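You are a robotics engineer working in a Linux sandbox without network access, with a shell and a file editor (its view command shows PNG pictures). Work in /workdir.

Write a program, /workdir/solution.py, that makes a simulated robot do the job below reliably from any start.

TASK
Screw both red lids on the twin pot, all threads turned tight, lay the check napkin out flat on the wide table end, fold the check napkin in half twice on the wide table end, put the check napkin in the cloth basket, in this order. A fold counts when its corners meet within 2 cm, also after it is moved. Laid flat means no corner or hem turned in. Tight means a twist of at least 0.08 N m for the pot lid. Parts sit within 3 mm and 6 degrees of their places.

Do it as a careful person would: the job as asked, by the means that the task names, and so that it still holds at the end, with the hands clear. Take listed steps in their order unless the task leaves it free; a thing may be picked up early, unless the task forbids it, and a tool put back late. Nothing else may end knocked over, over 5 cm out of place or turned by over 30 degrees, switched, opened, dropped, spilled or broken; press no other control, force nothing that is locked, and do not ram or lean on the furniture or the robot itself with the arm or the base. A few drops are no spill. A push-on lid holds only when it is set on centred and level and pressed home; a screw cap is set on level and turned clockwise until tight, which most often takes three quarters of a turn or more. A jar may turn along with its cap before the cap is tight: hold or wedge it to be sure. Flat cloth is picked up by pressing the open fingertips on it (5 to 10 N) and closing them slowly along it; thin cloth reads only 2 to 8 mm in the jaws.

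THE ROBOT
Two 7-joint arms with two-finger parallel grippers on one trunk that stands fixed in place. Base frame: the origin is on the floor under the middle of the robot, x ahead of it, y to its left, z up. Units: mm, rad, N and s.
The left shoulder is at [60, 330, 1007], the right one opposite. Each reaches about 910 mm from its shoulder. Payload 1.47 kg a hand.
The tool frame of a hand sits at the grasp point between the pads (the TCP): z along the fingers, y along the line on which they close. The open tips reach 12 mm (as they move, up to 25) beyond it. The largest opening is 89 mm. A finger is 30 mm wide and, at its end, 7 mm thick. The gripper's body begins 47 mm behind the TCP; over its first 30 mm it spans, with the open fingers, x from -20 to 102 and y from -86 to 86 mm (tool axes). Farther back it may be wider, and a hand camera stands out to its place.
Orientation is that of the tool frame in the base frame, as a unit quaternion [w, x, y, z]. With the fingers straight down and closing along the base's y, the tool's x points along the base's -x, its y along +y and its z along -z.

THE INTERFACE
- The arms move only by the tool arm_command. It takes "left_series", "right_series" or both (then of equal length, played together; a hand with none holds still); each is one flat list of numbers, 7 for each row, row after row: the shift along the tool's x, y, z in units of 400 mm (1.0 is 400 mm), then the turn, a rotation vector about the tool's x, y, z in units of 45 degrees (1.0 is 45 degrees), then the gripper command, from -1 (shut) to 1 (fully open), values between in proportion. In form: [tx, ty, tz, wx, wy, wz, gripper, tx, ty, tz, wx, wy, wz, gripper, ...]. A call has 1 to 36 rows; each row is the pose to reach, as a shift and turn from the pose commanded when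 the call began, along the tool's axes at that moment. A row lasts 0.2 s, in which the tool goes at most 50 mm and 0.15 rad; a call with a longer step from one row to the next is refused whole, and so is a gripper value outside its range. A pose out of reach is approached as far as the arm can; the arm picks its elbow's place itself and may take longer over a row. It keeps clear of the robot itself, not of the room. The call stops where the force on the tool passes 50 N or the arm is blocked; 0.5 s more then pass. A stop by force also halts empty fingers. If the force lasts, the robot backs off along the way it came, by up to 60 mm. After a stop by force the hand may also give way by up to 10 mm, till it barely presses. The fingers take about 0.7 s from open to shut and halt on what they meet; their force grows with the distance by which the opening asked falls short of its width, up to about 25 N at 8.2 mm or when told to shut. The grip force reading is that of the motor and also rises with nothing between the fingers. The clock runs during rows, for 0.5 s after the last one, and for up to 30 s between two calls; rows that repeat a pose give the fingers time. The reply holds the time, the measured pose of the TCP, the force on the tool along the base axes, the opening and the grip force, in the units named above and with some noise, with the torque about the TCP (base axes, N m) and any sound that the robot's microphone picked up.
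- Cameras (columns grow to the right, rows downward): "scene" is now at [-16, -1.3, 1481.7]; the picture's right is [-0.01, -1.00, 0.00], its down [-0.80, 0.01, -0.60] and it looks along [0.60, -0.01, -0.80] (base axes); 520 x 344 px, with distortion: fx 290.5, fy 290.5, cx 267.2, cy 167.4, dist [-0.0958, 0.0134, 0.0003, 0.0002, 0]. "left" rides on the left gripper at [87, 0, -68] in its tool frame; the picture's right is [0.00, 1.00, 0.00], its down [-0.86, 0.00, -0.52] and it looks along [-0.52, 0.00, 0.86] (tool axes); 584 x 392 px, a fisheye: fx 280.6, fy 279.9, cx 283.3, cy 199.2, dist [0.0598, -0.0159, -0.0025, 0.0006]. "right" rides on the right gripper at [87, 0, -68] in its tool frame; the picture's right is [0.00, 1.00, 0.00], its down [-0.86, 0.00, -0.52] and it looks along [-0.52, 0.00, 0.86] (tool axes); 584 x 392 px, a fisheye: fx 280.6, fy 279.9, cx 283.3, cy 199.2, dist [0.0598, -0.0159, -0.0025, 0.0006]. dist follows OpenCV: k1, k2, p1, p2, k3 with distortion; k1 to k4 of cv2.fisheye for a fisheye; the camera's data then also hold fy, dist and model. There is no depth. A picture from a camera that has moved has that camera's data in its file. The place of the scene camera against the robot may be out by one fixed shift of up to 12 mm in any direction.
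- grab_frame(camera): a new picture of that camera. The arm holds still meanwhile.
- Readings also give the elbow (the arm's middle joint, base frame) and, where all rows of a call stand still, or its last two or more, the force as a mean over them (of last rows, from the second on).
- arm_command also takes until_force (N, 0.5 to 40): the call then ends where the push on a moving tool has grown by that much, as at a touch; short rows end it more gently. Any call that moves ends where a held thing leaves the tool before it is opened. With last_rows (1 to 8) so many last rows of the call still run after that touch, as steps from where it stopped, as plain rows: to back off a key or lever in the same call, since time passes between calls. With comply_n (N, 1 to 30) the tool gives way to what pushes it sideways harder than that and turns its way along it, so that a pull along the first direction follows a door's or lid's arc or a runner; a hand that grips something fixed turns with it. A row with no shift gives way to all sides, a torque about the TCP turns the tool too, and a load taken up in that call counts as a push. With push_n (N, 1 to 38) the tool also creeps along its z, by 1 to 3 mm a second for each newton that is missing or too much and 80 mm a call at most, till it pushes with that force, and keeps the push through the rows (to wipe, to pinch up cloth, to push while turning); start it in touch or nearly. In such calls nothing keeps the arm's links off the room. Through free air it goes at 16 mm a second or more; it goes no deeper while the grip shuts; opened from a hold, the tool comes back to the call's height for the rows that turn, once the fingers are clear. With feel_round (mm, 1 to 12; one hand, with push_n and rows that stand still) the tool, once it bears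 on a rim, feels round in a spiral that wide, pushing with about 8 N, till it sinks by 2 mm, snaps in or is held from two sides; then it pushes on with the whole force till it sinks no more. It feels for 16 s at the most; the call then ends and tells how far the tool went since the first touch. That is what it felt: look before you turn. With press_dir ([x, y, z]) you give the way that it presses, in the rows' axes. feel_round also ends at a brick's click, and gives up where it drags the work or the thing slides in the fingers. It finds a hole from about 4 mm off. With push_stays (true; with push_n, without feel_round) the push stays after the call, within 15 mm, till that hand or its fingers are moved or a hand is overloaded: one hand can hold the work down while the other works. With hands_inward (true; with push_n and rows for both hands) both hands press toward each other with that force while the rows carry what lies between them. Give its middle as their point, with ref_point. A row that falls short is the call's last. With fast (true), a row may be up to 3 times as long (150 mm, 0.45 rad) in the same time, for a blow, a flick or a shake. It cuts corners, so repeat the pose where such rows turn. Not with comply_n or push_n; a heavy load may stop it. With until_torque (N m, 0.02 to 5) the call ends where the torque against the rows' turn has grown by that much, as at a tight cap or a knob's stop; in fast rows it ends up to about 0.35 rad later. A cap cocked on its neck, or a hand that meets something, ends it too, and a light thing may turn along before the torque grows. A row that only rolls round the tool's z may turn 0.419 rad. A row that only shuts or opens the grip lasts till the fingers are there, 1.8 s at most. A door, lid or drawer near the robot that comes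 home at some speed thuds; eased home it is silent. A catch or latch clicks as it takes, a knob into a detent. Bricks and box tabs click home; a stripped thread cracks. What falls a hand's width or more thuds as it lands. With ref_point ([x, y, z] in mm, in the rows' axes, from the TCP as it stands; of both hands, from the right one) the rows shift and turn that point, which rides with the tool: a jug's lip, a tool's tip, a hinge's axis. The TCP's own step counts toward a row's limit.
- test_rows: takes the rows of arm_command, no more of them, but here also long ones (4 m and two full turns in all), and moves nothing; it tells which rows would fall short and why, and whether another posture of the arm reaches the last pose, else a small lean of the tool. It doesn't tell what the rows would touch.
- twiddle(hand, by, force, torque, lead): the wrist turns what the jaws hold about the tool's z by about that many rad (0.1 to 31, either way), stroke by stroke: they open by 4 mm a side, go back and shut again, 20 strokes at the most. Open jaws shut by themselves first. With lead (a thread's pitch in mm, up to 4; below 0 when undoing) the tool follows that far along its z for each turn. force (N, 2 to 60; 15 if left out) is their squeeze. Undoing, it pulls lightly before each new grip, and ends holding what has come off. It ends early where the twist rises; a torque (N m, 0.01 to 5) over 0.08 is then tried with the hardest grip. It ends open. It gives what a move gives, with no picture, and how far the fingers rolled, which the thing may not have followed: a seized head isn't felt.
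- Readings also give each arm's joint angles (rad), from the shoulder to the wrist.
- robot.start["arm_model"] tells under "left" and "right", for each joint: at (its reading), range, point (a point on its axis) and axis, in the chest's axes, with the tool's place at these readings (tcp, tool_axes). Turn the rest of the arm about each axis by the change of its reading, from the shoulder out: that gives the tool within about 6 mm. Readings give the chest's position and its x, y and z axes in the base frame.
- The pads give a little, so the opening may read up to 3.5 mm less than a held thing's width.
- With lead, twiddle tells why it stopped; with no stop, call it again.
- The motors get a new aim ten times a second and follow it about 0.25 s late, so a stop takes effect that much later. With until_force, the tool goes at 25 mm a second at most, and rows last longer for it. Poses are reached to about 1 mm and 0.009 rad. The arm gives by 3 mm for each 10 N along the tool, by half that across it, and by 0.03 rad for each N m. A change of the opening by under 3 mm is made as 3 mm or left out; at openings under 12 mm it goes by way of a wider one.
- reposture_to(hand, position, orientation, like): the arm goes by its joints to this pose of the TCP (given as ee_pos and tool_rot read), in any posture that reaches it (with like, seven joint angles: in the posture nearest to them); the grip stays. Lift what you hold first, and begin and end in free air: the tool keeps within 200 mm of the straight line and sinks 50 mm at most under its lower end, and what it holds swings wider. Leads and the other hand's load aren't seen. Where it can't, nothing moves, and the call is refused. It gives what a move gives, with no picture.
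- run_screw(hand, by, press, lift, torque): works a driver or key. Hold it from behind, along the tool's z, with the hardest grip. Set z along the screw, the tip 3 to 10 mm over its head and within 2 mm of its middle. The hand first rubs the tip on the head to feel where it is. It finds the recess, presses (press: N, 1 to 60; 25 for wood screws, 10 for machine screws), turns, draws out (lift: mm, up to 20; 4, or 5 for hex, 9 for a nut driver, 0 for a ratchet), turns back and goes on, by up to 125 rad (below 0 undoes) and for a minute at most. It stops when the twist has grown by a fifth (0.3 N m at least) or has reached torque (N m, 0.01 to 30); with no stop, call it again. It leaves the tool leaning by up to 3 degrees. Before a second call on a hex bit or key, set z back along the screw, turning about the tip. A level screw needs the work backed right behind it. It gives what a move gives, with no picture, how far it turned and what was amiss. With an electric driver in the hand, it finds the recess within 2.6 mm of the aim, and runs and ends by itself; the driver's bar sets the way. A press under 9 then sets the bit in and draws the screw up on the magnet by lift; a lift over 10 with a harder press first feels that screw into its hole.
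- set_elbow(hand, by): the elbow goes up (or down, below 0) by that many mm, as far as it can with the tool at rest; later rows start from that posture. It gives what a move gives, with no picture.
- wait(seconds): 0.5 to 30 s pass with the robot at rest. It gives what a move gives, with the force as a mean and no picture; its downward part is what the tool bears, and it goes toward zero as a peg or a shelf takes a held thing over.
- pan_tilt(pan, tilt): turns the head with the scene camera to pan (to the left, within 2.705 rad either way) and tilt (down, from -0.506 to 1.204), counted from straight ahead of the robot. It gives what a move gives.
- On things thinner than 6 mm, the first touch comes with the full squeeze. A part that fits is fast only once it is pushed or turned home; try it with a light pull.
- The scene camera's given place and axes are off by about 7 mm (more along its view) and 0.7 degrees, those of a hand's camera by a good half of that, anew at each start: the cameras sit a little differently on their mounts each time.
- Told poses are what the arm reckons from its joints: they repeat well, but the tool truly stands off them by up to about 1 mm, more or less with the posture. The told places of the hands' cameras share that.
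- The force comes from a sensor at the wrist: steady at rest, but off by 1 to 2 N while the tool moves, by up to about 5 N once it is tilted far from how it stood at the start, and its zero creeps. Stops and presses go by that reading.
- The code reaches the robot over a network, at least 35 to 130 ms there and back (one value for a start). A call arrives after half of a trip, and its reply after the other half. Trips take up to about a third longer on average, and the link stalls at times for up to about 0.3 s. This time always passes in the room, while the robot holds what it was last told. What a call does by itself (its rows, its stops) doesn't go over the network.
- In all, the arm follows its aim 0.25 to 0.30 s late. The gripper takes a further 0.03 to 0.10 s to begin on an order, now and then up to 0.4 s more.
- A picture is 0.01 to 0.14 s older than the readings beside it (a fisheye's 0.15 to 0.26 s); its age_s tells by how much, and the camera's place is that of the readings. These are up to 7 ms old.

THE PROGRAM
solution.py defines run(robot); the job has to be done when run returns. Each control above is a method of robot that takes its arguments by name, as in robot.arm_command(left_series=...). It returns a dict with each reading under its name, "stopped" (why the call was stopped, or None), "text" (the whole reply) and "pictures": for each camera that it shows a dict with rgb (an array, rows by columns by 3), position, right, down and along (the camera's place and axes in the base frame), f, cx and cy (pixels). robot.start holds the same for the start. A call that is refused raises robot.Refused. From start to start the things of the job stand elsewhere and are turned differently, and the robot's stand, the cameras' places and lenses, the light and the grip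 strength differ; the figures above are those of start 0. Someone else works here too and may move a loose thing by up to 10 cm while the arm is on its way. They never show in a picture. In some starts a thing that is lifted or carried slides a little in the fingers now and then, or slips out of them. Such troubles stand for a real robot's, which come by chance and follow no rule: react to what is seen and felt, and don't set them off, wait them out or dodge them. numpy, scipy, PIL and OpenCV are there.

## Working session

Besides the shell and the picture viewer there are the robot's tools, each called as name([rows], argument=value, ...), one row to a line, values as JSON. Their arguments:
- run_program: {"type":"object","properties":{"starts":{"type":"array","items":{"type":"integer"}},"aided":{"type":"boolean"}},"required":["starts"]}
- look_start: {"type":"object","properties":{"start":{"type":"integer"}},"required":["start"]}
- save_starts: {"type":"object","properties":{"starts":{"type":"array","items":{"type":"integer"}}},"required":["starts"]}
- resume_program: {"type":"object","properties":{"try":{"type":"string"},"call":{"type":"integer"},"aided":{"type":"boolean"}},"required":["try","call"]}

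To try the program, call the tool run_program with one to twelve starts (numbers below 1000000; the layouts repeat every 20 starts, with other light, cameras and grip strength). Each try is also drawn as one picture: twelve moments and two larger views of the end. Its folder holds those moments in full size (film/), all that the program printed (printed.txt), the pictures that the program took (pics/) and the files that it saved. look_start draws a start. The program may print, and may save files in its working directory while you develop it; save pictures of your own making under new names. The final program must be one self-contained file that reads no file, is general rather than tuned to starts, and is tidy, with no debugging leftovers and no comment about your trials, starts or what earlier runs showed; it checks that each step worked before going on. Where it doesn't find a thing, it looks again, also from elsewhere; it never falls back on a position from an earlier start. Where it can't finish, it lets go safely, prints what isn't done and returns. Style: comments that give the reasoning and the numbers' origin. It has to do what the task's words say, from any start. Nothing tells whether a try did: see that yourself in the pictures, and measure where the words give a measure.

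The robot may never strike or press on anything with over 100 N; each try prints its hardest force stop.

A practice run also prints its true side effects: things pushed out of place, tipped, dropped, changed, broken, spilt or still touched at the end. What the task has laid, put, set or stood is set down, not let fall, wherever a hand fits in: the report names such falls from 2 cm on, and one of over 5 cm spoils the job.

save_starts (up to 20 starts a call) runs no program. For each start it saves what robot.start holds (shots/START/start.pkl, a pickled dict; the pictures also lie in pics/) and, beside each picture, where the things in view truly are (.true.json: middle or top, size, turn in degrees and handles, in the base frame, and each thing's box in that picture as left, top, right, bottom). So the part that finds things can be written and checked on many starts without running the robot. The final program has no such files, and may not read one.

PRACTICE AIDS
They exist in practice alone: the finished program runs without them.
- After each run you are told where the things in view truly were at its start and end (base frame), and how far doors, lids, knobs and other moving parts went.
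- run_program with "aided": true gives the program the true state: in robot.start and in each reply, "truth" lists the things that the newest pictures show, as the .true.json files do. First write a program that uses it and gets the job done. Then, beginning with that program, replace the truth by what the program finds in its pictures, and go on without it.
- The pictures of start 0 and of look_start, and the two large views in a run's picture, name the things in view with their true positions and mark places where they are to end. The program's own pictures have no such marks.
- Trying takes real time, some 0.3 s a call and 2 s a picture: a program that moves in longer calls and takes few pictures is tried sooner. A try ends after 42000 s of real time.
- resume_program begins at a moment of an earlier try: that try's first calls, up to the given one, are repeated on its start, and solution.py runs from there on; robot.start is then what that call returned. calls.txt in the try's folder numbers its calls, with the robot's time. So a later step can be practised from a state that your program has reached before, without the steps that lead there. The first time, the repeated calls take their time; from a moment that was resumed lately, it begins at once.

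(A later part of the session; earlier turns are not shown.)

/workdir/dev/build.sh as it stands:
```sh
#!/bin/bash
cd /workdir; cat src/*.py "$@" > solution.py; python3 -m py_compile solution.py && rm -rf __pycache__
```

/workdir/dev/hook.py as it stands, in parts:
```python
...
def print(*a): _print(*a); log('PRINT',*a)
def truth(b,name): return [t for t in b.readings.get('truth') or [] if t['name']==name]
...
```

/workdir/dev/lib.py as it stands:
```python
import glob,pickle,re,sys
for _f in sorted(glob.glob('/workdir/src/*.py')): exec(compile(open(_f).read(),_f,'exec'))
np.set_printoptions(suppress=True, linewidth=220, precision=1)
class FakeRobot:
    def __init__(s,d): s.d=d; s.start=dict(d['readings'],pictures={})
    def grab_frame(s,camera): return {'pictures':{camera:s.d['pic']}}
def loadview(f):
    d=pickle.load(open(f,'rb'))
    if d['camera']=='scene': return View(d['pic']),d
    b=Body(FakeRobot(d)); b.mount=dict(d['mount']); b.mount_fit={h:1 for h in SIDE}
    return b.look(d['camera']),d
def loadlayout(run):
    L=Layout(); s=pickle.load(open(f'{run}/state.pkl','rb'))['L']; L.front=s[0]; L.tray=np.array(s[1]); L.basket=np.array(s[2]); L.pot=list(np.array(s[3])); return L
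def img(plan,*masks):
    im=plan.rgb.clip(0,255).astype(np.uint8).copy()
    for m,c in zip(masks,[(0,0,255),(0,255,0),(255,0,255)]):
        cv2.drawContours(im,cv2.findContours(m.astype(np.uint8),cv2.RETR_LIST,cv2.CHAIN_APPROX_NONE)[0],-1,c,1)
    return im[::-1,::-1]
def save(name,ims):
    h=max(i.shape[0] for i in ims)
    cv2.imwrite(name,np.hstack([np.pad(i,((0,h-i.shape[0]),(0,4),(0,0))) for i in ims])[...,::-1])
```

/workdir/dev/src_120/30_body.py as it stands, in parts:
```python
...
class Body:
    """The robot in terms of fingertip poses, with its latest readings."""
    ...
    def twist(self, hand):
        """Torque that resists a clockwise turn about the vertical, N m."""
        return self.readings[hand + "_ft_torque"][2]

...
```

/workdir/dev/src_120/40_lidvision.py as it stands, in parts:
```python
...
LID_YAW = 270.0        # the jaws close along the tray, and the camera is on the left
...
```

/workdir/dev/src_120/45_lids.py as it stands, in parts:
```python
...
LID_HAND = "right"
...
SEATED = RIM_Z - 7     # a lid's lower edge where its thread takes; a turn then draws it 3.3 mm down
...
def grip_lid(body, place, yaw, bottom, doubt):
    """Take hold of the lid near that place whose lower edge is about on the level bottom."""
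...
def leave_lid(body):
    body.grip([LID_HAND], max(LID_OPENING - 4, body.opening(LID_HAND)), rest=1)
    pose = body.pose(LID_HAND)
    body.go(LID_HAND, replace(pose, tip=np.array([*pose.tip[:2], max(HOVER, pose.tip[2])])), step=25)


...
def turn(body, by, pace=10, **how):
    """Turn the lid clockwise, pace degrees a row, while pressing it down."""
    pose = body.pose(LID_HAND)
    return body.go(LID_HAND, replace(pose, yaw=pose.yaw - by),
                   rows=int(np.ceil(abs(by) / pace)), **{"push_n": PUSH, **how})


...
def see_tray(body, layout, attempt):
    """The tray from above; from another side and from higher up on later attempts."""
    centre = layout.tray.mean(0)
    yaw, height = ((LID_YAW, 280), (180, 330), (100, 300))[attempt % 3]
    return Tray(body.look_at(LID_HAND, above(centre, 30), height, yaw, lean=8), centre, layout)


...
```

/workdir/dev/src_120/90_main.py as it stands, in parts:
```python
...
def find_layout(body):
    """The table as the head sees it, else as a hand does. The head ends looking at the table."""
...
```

```bash
cd /workdir; cmp solution.py dev/final_120.py && echo same; python3 - <<'E'
import numpy as np
C={260:[[600,275,725],[597,277,734],[596,267,730],[589,265,729]],
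261:[[724,165,728],[723,165,729],[723,163,734],[721,166,727]],
262:[[520,320,727],[521,322,728],[522,320,728],[518,319,726]],
263:[[658,304,729],[662,304,730],[658,303,731],[659,305,728]],
264:[[583,375,728],[584,375,729],[582,374,731],[585,377,728]],
265:[[559,351,725],[561,348,731],[559,344,730],[552,346,729]],
266:[[624,196,725],[625,196,736],[625,193,730],[622,193,729]],
267:[[702,307,730],[698,308,730],[699,307,733],[701,308,728]],
268:[[574,343,734],[563,337,724],[566,335,733],[562,337,738]],
269:[[662,371,729],[662,371,730],[659,371,732],[663,372,725]],
270:[[584,289,726],[584,291,726],[585,290,727],[582,292,725]],
271:[[652,283,729],[650,283,729],[648,281,732],[650,285,727]]}
for k,c in C.items():
    c=np.array(c); print(k,round(np.linalg.norm(c[:,None]-c,axis=2).max(),1))
E
cat dev/stages.py | head -40; cat dev/tips.py; python3 dev/stages.py 120; python3 dev/tips.py 120 260 261 262 263 264 265 266 267 268 269 270 271; ls runs/120_start260; cat runs/120_start260/printed.txt
```

```text
same
260 15.4
261 7.9
262 4.7
263 4.2
264 5.2
265 9.5
266 11.0
267 5.5
268 16.0
269 8.1
270 4.1
271 6.7
exec(open('/workdir/dev/lib.py').read())
import json
from PIL import Image
def view(f):
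    p=json.load(open(f[:-3]+'json')); p['rgb']=np.array(Image.open(f).convert('RGB')); return View(p)
def nap(v,half):
    aim=v.place+v.axes[2]*(TABLE_Z-v.place[2])/v.axes[2][2]
    n=Napkin(without_floor(Plan(v,aim[:2],(330,400),TABLE_Z+2,2.0)))
    return Napkin(without_floor(Plan(v,n.middle,half)))
rows=[]
for run in sorted(glob.glob(f'runs/{sys.argv[1]}*')):
    fs=sorted(glob.glob(run+'/pics/*.png'),key=lambda f:int(f.split('/')[-1].split('_')[0])); ims=[]; s=run[-3:]
    for k,half,name in ((-11,(170,235),'flat'),(-9,(170,235),'strip'),(-5,(170,135),'packet')):
        try:
            n=nap(view(fs[k]),half); c=n.corners(); s+=f' | {name} {side_lengths(c).round().astype(int).tolist()}'
            if name=='flat': s+=f' area {n.area/LONG/SHORT:.2f} gaps {n.corner_gaps().round().astype(int).tolist()}'
            im=np.ascontiguousarray(img(n.plan)); im=cv2.resize(im,(2*half[1]+1,2*half[0]+1))
        except Setback as e: im=np.zeros((2*half[0]+1,2*half[1]+1,3),np.uint8); s+=f' {e}'
        cv2.putText(im,run[-3:]+' '+name,(4,16),0,0.55,(255,255,255),1); ims.append(im)
    print(s); rows.append(np.hstack(ims))
for i in range(0,len(rows),6):
    part=rows[i:i+6]; part+= [np.zeros_like(rows[0])]*(6-len(part))
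    sheet=np.vstack([np.hstack(part[j:j+2]) for j in range(0,6,2)])
    cv2.imwrite(f'/tmp/stages{i//6}.png',cv2.resize(sheet,None,fx=0.8,fy=0.8,interpolation=cv2.INTER_AREA)[...,::-1])
exec(open('/workdir/dev/lib.py').read())
import json
from PIL import Image
def view(f):
    p=json.load(open(f[:-3]+'json')); p['rgb']=np.array(Image.open(f).convert('RGB')); return View(p)
def nap(v,half):
    aim=v.place+v.axes[2]*(TABLE_Z-v.place[2])/v.axes[2][2]
    n=Napkin(without_floor(Plan(v,aim[:2],(330,400),TABLE_Z+2,2.0)))
    return Napkin(without_floor(Plan(v,n.middle,half)))
rows=[]
for s in sys.argv[2:]:
    run=f'runs/{sys.argv[1]}_start{s}'
    fs=sorted(glob.glob(run+'/pics/*.png'),key=lambda f:int(f.split('/')[-1].split('_')[0]))
    ims=[]
    for k in (-11,-10):
        v=view(fs[k]); n=nap(v,(170,235)); c=n.corners()
        print(s,fs[k].split('/')[-1],c.round().tolist(),n.corner_gaps().round(1),n.corner_lacks(),np.round([n.bluntness(x) for x in c]))
        for i in range(4):
            p=Plan(v,c[i],(45,45),TABLE_Z+2,0.4)
            im=np.ascontiguousarray(img(p)); im=cv2.resize(im,(190,190))
            cv2.putText(im,f'{s} c{i} {fs[k].split("/")[-1][:3]}',(4,16),0,0.5,(255,255,255),1); ims.append(im)
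    rows.append(np.hstack(ims))
cv2.imwrite('/tmp/tips.png',np.vstack(rows)[...,::-1])
260 | flat [412, 272, 416, 273] area 1.01 gaps [2, 1, 4, 3] | strip [413, 137, 420, 139] | packet [207, 143, 215, 137]
261 | flat [411, 269, 410, 272] area 1.00 gaps [3, 1, 3, 4] | strip [410, 135, 411, 136] | packet [209, 137, 207, 137]
262 | flat [407, 269, 412, 271] area 0.99 gaps [1, 1, 2, 4] | strip [421, 139, 425, 142] | packet [209, 138, 206, 138]
263 | flat [416, 275, 415, 275] area 1.02 gaps [6, 2, 2, 5] | strip [415, 136, 417, 138] | packet [215, 139, 214, 143]
264 | flat [414, 274, 417, 273] area 1.02 gaps [7, 2, 5, 5] | strip [416, 138, 424, 140] | packet [212, 144, 212, 139]
265 | flat [417, 277, 416, 274] area 1.03 gaps [3, 3, 3, 4] | strip [417, 140, 423, 138] | packet [212, 139, 215, 142]
266 | flat [406, 269, 409, 268] area 0.99 gaps [1, 1, 3, 5] | strip [409, 135, 411, 136] | packet [206, 137, 207, 136]
267 | flat [413, 271, 416, 274] area 1.02 gaps [1, 0, 1, 4] | strip [414, 136, 416, 140] | packet [212, 141, 210, 139]
268 | flat [414, 273, 416, 274] area 1.02 gaps [3, 3, 3, 8] | strip [416, 139, 416, 138] | packet [211, 140, 211, 140]
269 | flat [407, 270, 411, 267] area 0.99 gaps [0, 0, 3, 3] | strip [411, 137, 414, 136] | packet [209, 141, 208, 137]
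270 | flat [415, 276, 419, 275] area 1.03 gaps [1, 1, 3, 5] | strip [419, 137, 419, 142] | packet [207, 138, 208, 135]
271 | flat [418, 277, 417, 276] area 1.04 gaps [3, 1, 2, 5] | strip [418, 139, 422, 140] | packet [209, 140, 210, 136]
260 300_right.png [[404.0, 216.0], [412.0, -196.0], [684.0, -194.0], [677.0, 222.0]] [2.4 0.9 4.4 3.5] [ 1. 16. 23.  3.] [13. 10. 13. 11.]
260 303_right.png [[394.0, 214.0], [403.0, -199.0], [673.0, -195.0], [667.0, 220.0]] [3.9 0.8 3.8 4.9] [ 9.  9.  7. 22.] [16. 10. 13. 14.]
261 202_right.png [[559.0, 114.0], [551.0, -297.0], [820.0, -305.0], [832.0, 105.0]] [2.9 0.8 3.1 4.1] [24.  0. 19.  7.] [10. 10. 10. 16.]
261 206_right.png [[567.0, 112.0], [559.0, -298.0], [828.0, -307.0], [841.0, 105.0]] [3.1 0.9 3.5 2.9] [16.  0. 25.  5.] [10. 13. 11. 14.]
262 191_left.png [[356.0, 284.0], [351.0, -123.0], [620.0, -131.0], [627.0, 281.0]] [1.4 1.3 2.3 4.4] [ 0.  0.  1. 12.] [ 8. 12. 10. 14.]
262 193_left.png [[360.0, 275.0], [352.0, -133.0], [623.0, -140.0], [628.0, 272.0]] [1.7 1.2 2.2 2. ] [7. 0. 1. 2.] [11. 11. 11. 14.]
263 183_right.png [[512.0, 250.0], [508.0, -167.0], [783.0, -167.0], [787.0, 249.0]] [6.2 2.4 1.5 5. ] [33.  1. 18. 17.] [13. 13. 10. 16.]
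263 186_right.png [[493.0, 249.0], [490.0, -166.0], [761.0, -166.0], [766.0, 246.0]] [5.8 3.6 4.3 2.8] [33. 24. 47.  4.] [13. 13. 11. 14.]
264 178_left.png [[410.0, 332.0], [402.0, -82.0], [676.0, -91.0], [682.0, 326.0]] [6.5 2.  4.5 5.1] [44.  0. 30. 33.] [13. 12. 11. 14.]
264 181_left.png [[398.0, 331.0], [390.0, -87.0], [664.0, -92.0], [670.0, 322.0]] [5.6 0.4 4.9 4.1] [45.  0. 17. 18.] [11. 13. 11. 17.]
265 270_left.png [[401.0, 297.0], [395.0, -120.0], [672.0, -123.0], [675.0, 293.0]] [2.8 3.4 3.3 4.2] [14.  5.  4. 13.] [13. 14. 11. 13.]
265 273_left.png [[406.0, 284.0], [400.0, -132.0], [678.0, -135.0], [682.0, 282.0]] [4.  2.6 2.6 5.1] [28. 61.  1. 23.] [14. 10. 13. 13.]
266 298_right.png [[457.0, 118.0], [466.0, -289.0], [735.0, -282.0], [725.0, 127.0]] [0.8 0.9 2.5 4.8] [ 0.  0.  2. 41.] [13. 11. 11. 10.]
266 301_right.png [[453.0, 115.0], [462.0, -293.0], [730.0, -285.0], [720.0, 123.0]] [2.4 0.3 1.2 4.8] [ 1.  0.  0. 35.] [14. 10. 11. 11.]
267 184_right.png [[507.0, 249.0], [501.0, -164.0], [772.0, -166.0], [781.0, 249.0]] [1.3 0.4 1.  4.4] [ 9.  0. 15. 21.] [10. 10. 10. 16.]
267 187_right.png [[495.0, 238.0], [488.0, -177.0], [759.0, -175.0], [764.0, 235.0]] [1.  2.3 2.7 2.5] [4. 4. 3. 5.] [10. 13. 13. 14.]
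268 462_right.png [[404.0, 260.0], [398.0, -153.0], [672.0, -156.0], [678.0, 260.0]] [2.6 2.9 2.9 7.6] [ 16.   4.   3. 142.] [10. 13. 11. 10.]
268 464_right.png [[409.0, 269.0], [405.0, -145.0], [676.0, -147.0], [686.0, 269.0]] [0.5 3.4 2.2 1.9] [0. 8. 1. 1.] [10. 14. 11. 12.]
269 276_left.png [[506.0, 306.0], [501.0, -101.0], [771.0, -106.0], [774.0, 305.0]] [0.2 0.2 2.7 3. ] [0. 0. 4. 4.] [10. 11. 10. 11.]
269 278_left.png [[495.0, 309.0], [493.0, -99.0], [761.0, -102.0], [764.0, 308.0]] [0.7 0.5 3.6 1.6] [0. 0. 7. 0.] [10. 11. 11. 10.]
270 186_right.png [[397.0, 241.0], [391.0, -174.0], [667.0, -181.0], [672.0, 238.0]] [1.5 0.7 2.6 4.5] [ 0.  0.  8. 19.] [11. 11. 11. 13.]
270 188_right.png [[401.0, 237.0], [394.0, -178.0], [671.0, -184.0], [675.0, 234.0]] [0.4 1.8 3.2 4.3] [ 0.  0.  3. 13.] [10. 13. 11. 18.]
271 209_right.png [[454.0, 240.0], [445.0, -177.0], [722.0, -183.0], [730.0, 234.0]] [2.6 0.7 2.3 5.3] [ 2.  0.  8. 45.] [11. 13. 10. 13.]
271 211_right.png [[453.0, 233.0], [444.0, -184.0], [721.0, -191.0], [729.0, 227.0]] [1.2 0.6 1.6 4. ] [ 0.  0.  0. 10.] [10. 11. 11. 18.]
calls.txt
film
film.png
pics
printed.txt
solution.py
napkin: the arm fell short
done
```

View /tmp/stages0.png

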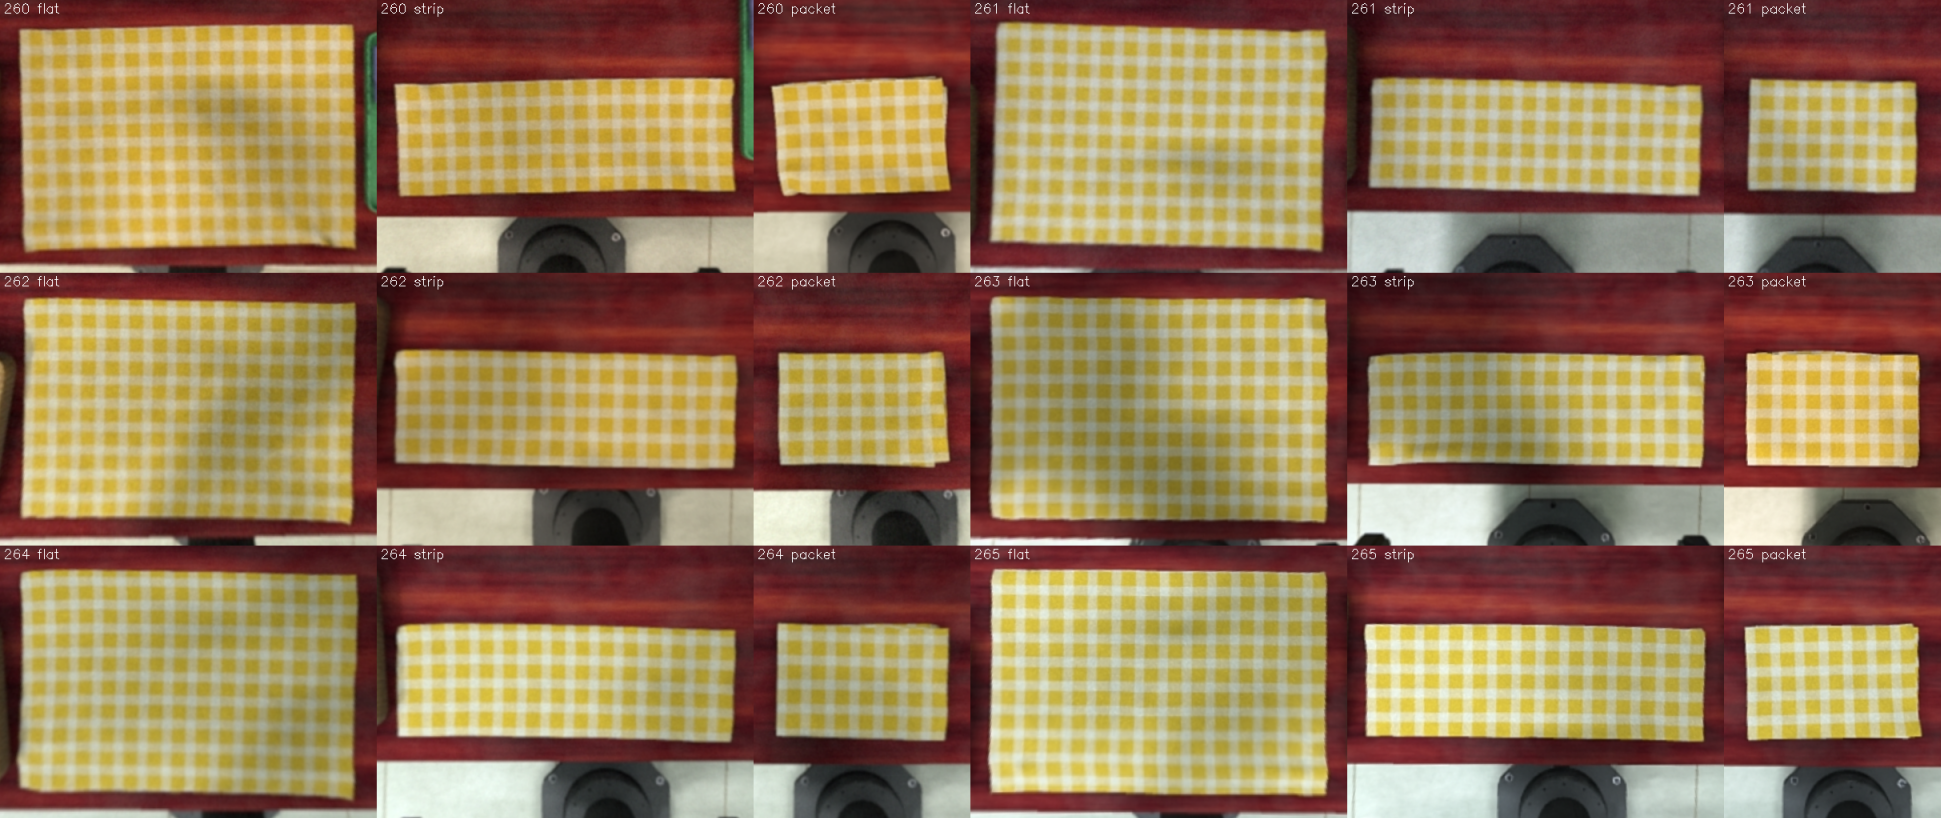

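View /tmp/stages1.png

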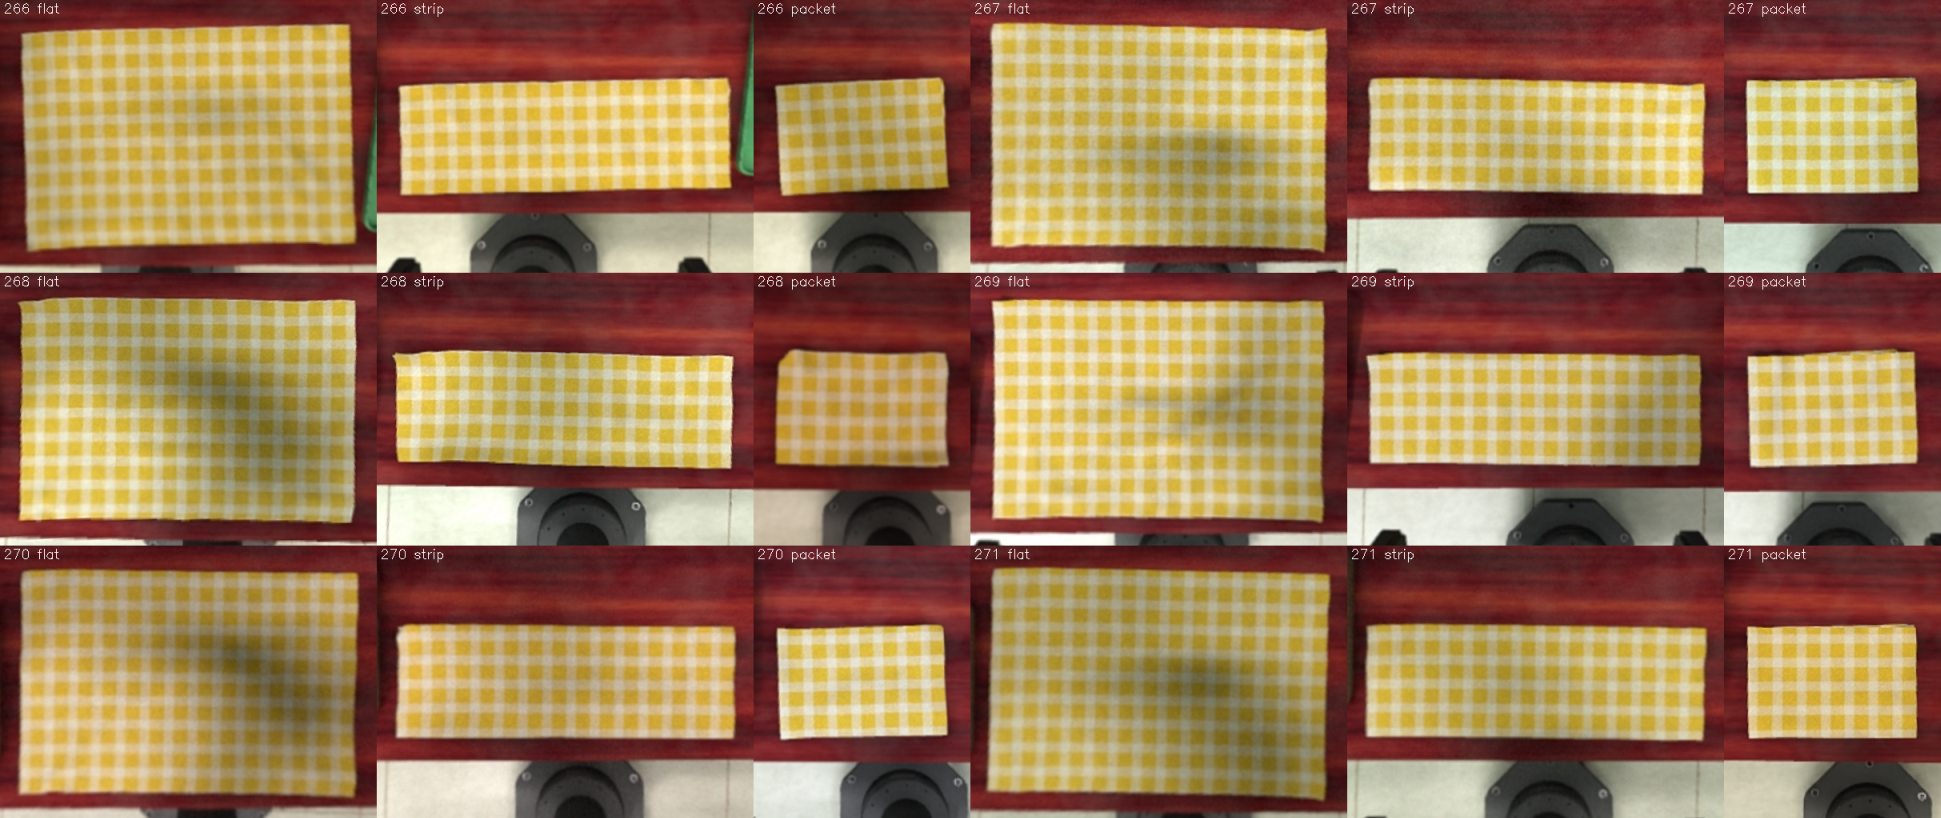

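View /tmp/tips.png

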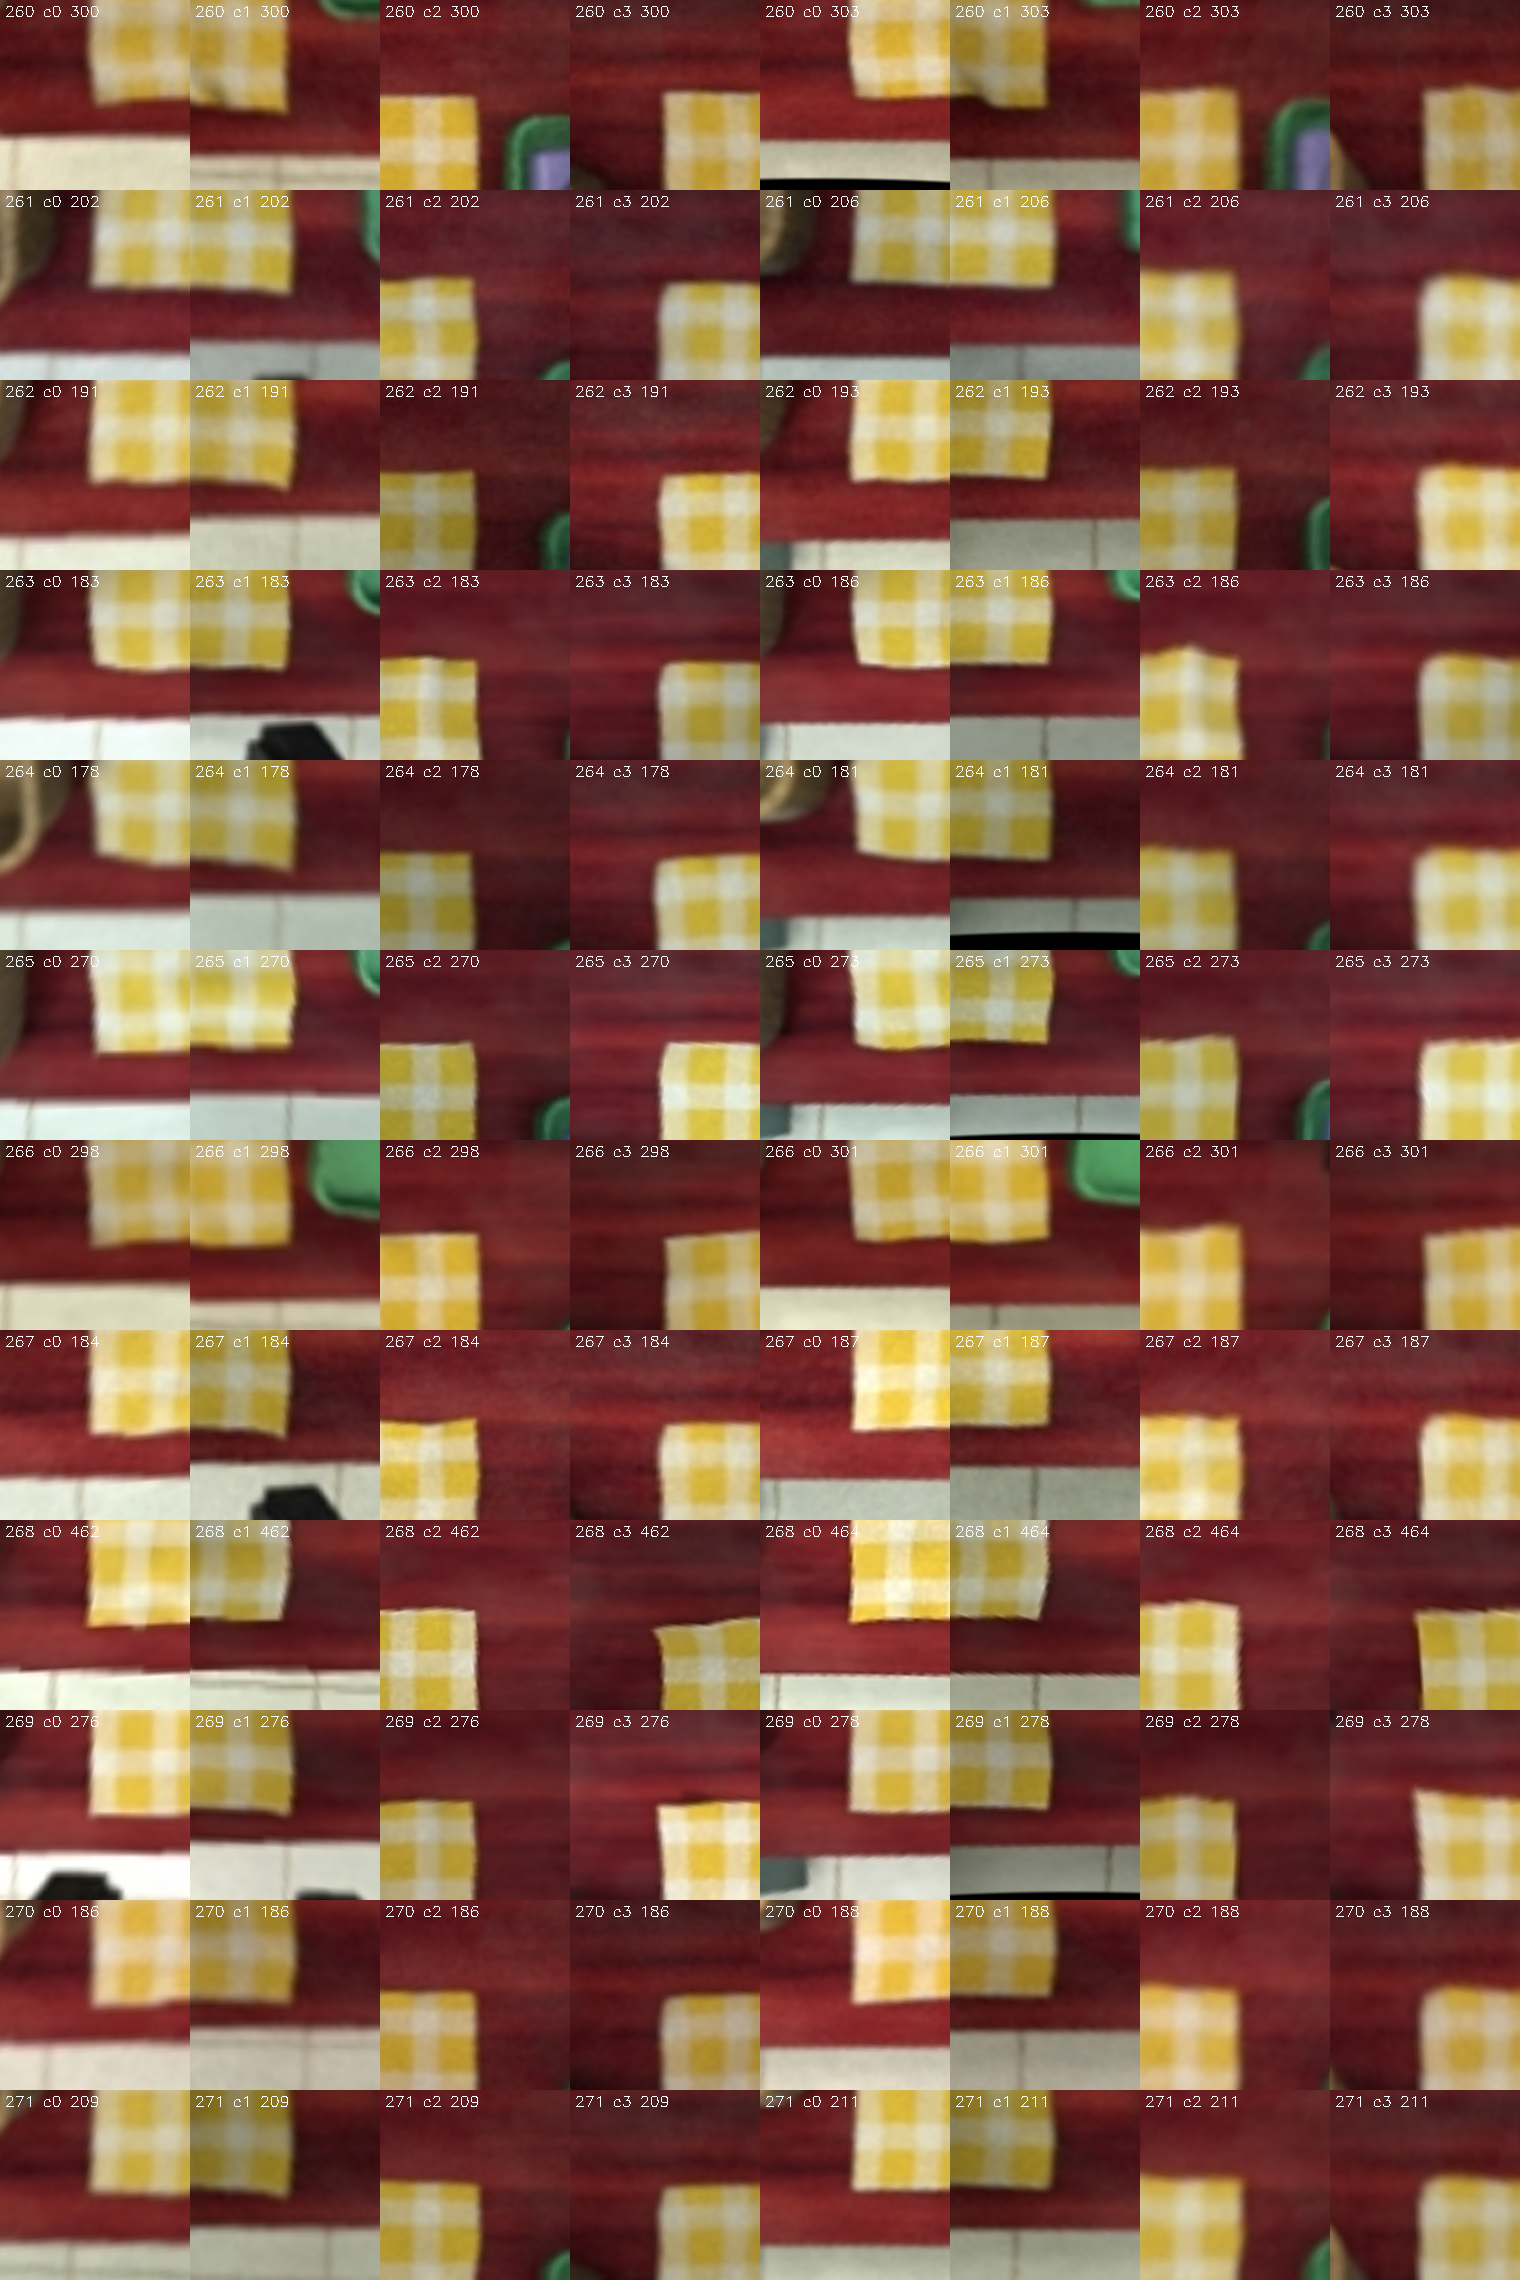

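```bash
cd /workdir; cmp solution.py runs/120_start271/solution.py && echo "final file = the one that ran"; grep -nE 'open\(|pickle|truth|imwrite|np\.load|start [0-9]|TODO|debug' solution.py | grep -v 'def \|hangs_open'; sed -n 60,166p src/45_lids.py; grep -n -iE 'torque|twist' runs/120_start260/calls.txt | cut -c1-220 | head -20
```

```text
final file = the one that ran
def turn(body, by, pace=10, **how):
    """Turn the lid clockwise, pace degrees a row, while pressing it down."""
    pose = body.pose(LID_HAND)
    return body.go(LID_HAND, replace(pose, yaw=pose.yaw - by),
                   rows=int(np.ceil(abs(by) / pace)), **{"push_n": PUSH, **how})


def seated(body):
    """Whether the held lid is nearer to its seat than to lying on the rim."""
    return body.pose(LID_HAND).tip[2] - LID_GRIP < SEATED + 4


def start_thread(body):
    """With the lid touching the neck, see that it drops over the rim and runs freely.

    Turned backward, it stops at the thread's start and would take the pot along, so every turn feels."""
    if not seated(body):
        turn(body, -30, 5, push_n=5, until_torque=0.1)
    if not seated(body):
        body.go(LID_HAND, body.pose(LID_HAND), rows=4, push_n=8, feel_round=6)
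    yaw = body.pose(LID_HAND).yaw
    if not seated(body) or turn(body, 90, until_torque=0.1):
        turn(body, body.pose(LID_HAND).yaw - yaw - 20, 5, push_n=3, until_torque=0.15)
        raise Setback("the lid doesn't take the thread")


def fetch_lid(body, tray, lid, neck):
    """Bring a loose lid onto an open neck and start its thread; failing that, set it back on the tray."""
    grip_lid(body, lid, tray.grip_yaw(lid), TABLE_Z + tray.floor(lid), doubt=6)
    pose = body.pose(LID_HAND)
    pose = Pose(pose.tip, pose.yaw)
    try:
        body.go(LID_HAND, replace(pose, tip=np.array([*pose.tip[:2], HOVER])), step=20)
        neck = home_in(body, neck, pose, 52, lambda view, near: find_necks(view, near, 150))
        if abs(lid_edge(look_aside(body, neck, pose, 0), body.pose(LID_HAND))) > 2.5:
            raise Setback("the lid has slid in the fingers")
        body.go(LID_HAND, replace(pose, tip=np.array([*neck, SEATED - 3])), step=3, until_force=4)
        start_thread(body)
    except Setback:
        if abs(body.opening(LID_HAND) - 2 * LID_RADIUS) < 8:
            set_back(body, tray.free_place(lid))
        raise


def wrist_room(body):
    """How many degrees the wrist can still turn clockwise, of the 335 it has."""
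    pose = body.pose(LID_HAND)
    return pose.yaw - arm_bearing(LID_HAND, pose.tip) - 10


def regrip(body):
    """Take the lid anew with the wrist wound back."""
    held = body.pose(LID_HAND)
    # The push has bent the arm; it is eased first, or the open fingers would sink.
    body.go(LID_HAND, held.shifted([0, 0, 4]), replace(held.shifted([0, 0, 6]), opening=LID_OPENING - 4), rest=2)
    body.go(LID_HAND, Pose(held.tip, held.yaw, opening=LID_OPENING - 4))
    body.go(LID_HAND, replace(body.pose(LID_HAND), yaw=held.yaw + 240))
    body.grip([LID_HAND], 0)


def tighten(body):
    """Turn the held lid till the wrist feels it tight; the thread has about one turn."""
    for _ in range(5):
        if wrist_room(body) < 90:
            regrip(body)
        if turn(body, wrist_room(body) - 48, until_torque=0.05):
            # The seat takes 0.005 N m more for each degree, and then comes a hard stop.
            for _ in range(16):
                turn(body, 3, 1.5)
                if body.twist(LID_HAND) >= TIGHT:
                    if not seated(body):
                        raise Setback("the lid is cocked")
                    return
    raise Setback("the lid doesn't get tight")


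def see_tray(body, layout, attempt):
    """The tray from above; from another side and from higher up on later attempts."""
    centre = layout.tray.mean(0)
    yaw, height = ((LID_YAW, 280), (180, 330), (100, 300))[attempt % 3]
    return Tray(body.look_at(LID_HAND, above(centre, 30), height, yaw, lean=8), centre, layout)


def screw_lids(body, layout):
    """Go on till both necks show a lid that has been felt tight."""
    tight, setbacks = [], 0
    while setbacks < 8:
        try:
            tray = see_tray(body, layout, setbacks)
            layout.tray, layout.pot = tray.outline, tray.open + tray.capped
            loose = [lid for lid in tray.capped if all(distance(lid, done) > 15 for done in tight)]
            if loose:
                grip_lid(body, loose[0], LID_YAW, SEATED, doubt=0)
            elif not tray.open:
                return
            elif tray.lids:
                # Each lid goes on the neck on its own side of the tray.
                fetch_lid(body, tray, *(min(places, key=lambda place: place[1]) for places in (tray.lids, tray.open)))
            else:
                raise Setback("a lid is not in view")
            tighten(body)
            tight.append(body.pose(LID_HAND).tip[:2])
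        except Setback as setback:
            print("lids:", setback)
            setbacks += 1
        leave_lid(body)
    raise Setback("too many setbacks")
```

View /workdir/runs/120_start268/film.png

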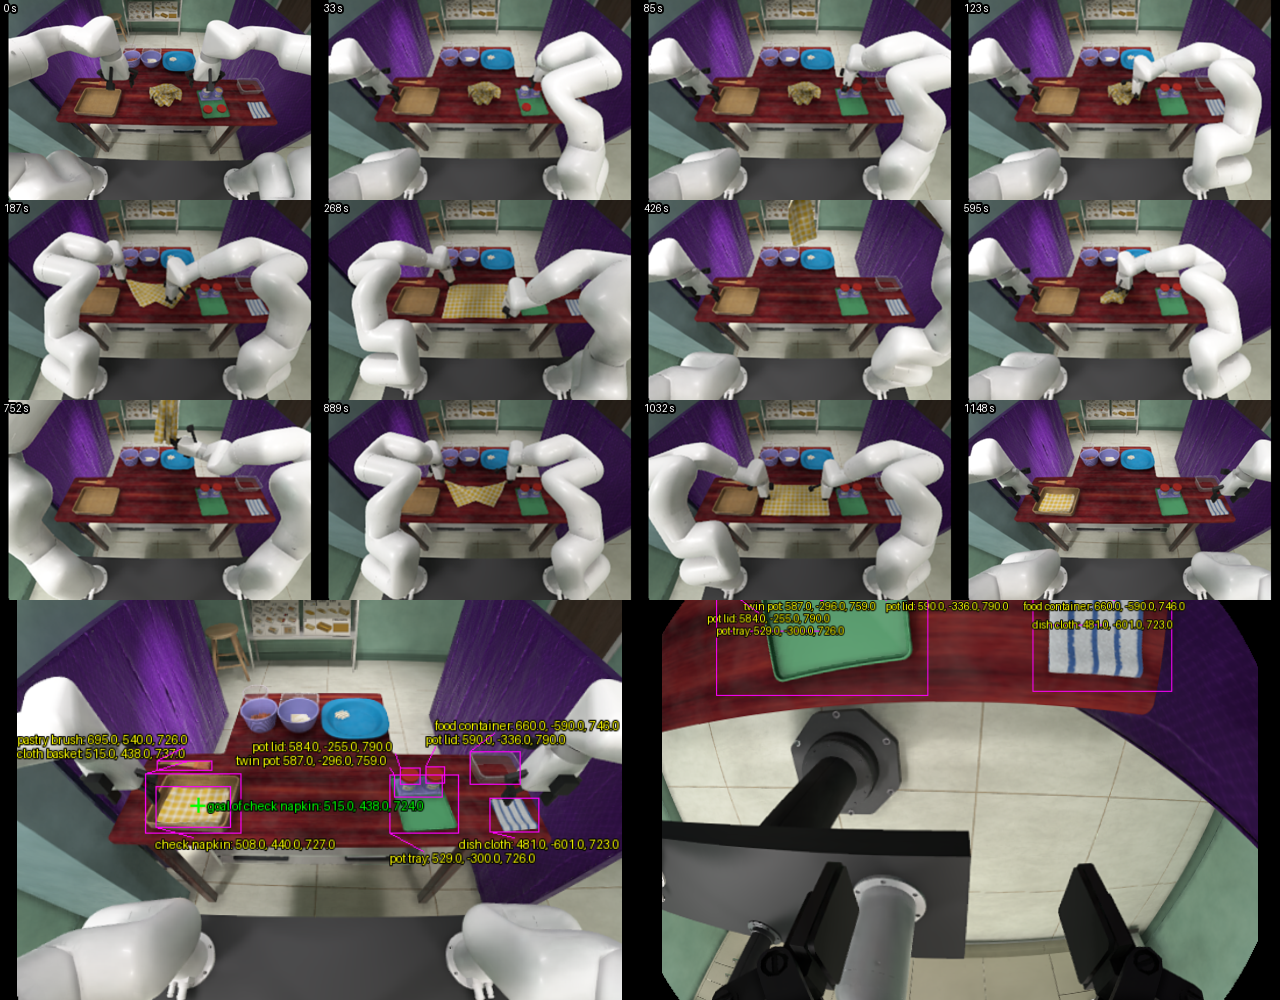

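```bash
cd /workdir; grep -n 'TIGHT' solution.py; head -80 runs/120_start260/calls.txt | cut -c1-170; python3 - <<'E'
import glob,re
out=[]
for f in sorted(glob.glob('/workdir/runs/*/log.txt')):
    if int(f.split('/')[-2][:3])<90: continue
    last=None
    for l in open(f):
        if l.startswith('NAPKIN'): break
        m=re.findall(r'(pot|lid)\[(-?\d+),(-?\d+),(\d+)\](-?\d+)/',l)
        if len(m)==3 and all(int(x[3])>785 for x in m if x[0]=='lid'): last=m
    if last:
        p=[int(x[4]) for x in last if x[0]=='pot'][0]
        out.append((f.split('/')[-2],[(int(x[4])-p+180)%360-180 for x in last if x[0]=='lid']))
print(len(out)); print([o for o in out if max(map(abs,o[1]))>4])
E
```

```text
794:TIGHT = 0.17           # N m, over twice what is asked; a running thread takes 0.03
914:                if body.twist(LID_HAND) >= TIGHT:
1 6.6 s arm_command
2 7.7 s pan_tilt
3 7.7 s grab_frame
4 11.6 s arm_command
5 11.7 s grab_frame
6 13.7 s reposture_to
7 16.2 s arm_command
8 16.3 s grab_frame
9 17.3 s arm_command
10 21.5 s arm_command
11 23.2 s arm_command
12 24.8 s arm_command
13 26.8 s arm_command
14 26.8 s grab_frame
15 28.4 s arm_command
16 28.4 s grab_frame
17 30.9 s arm_command
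18 33.3 s arm_command
19 36.5 s arm_command
20 37.9 s arm_command
21 38.7 s arm_command
22 41.5 s arm_command
23 43.2 s arm_command
24 47.5 s arm_command
25 48.6 s arm_command
26 49.6 s arm_command
27 50.6 s arm_command
28 51.6 s arm_command
29 52.6 s arm_command
30 53.6 s arm_command
31 54.6 s arm_command
32 56.2 s arm_command
33 57.2 s arm_command
34 61.9 s arm_command
35 61.9 s grab_frame
36 64.3 s arm_command
37 64.3 s grab_frame
38 65.4 s arm_command
39 69.6 s arm_command
40 71.1 s arm_command
41 72.7 s arm_command
42 74.7 s arm_command
43 74.8 s grab_frame
44 76.2 s arm_command
45 76.3 s grab_frame
46 78.5 s arm_command
47 80.6 s arm_command
48 83.0 s arm_command
49 86.8 s arm_command
50 88.2 s arm_command
51 89.0 s arm_command
52 91.8 s arm_command
53 93.3 s arm_command
54 97.0 s arm_command
55 98.0 s arm_command
56 99.0 s arm_command
57 100.0 s arm_command
58 101.0 s arm_command
59 102.0 s arm_command
60 103.0 s arm_command
61 104.0 s arm_command
62 105.0 s arm_command
63 106.6 s arm_command
64 107.6 s arm_command
65 111.8 s arm_command
66 111.9 s grab_frame
67 116.4 s arm_command
68 116.5 s grab_frame
69 120.0 s arm_command
70 120.1 s grab_frame
71 123.9 s arm_command
72 126.1 s arm_command
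73 128.9 s arm_command
74 130.5 s arm_command
75 133.8 s arm_command
76 137.2 s arm_command
77 139.4 s arm_command
78 141.8 s arm_command
79 143.4 s arm_command
80 147.6 s arm_command
47
[('090_start86', [5, 0]), ('096_start160', [24, 0]), ('096_start169', [27, 0]), ('115_start237', [13, 0]), ('115_start240', [-15, 24]), ('115_start243', [-13, 0])]
```

```bash
cd /workdir; cat > dev/q31.py <<'E'

def run(robot):
    b=Body(robot); b.stage='nap'; L=find_layout(b)
    tray=see_tray(b,L,0)
    def state(): return [(t['name'],t['centre'],t['yaw']) for t in truth(b,'twin pot')+truth(b,'pot lid')]
    print(state())
    for lid in tray.capped:
        grip_lid(b,lid,LID_YAW,SEATED,doubt=0); tw=[]
        for _ in range(8):
            turn(b,2,1); tw.append(b.twist(LID_HAND))
            if tw[-1]>0.15: break
        print(np.round(lid),'twist per 2 deg',tw); leave_lid(b)
    see_tray(b,L,0); print(state())
E
dev/build.sh dev/hook.py dev/q31.py
```

```text
(no output)
```

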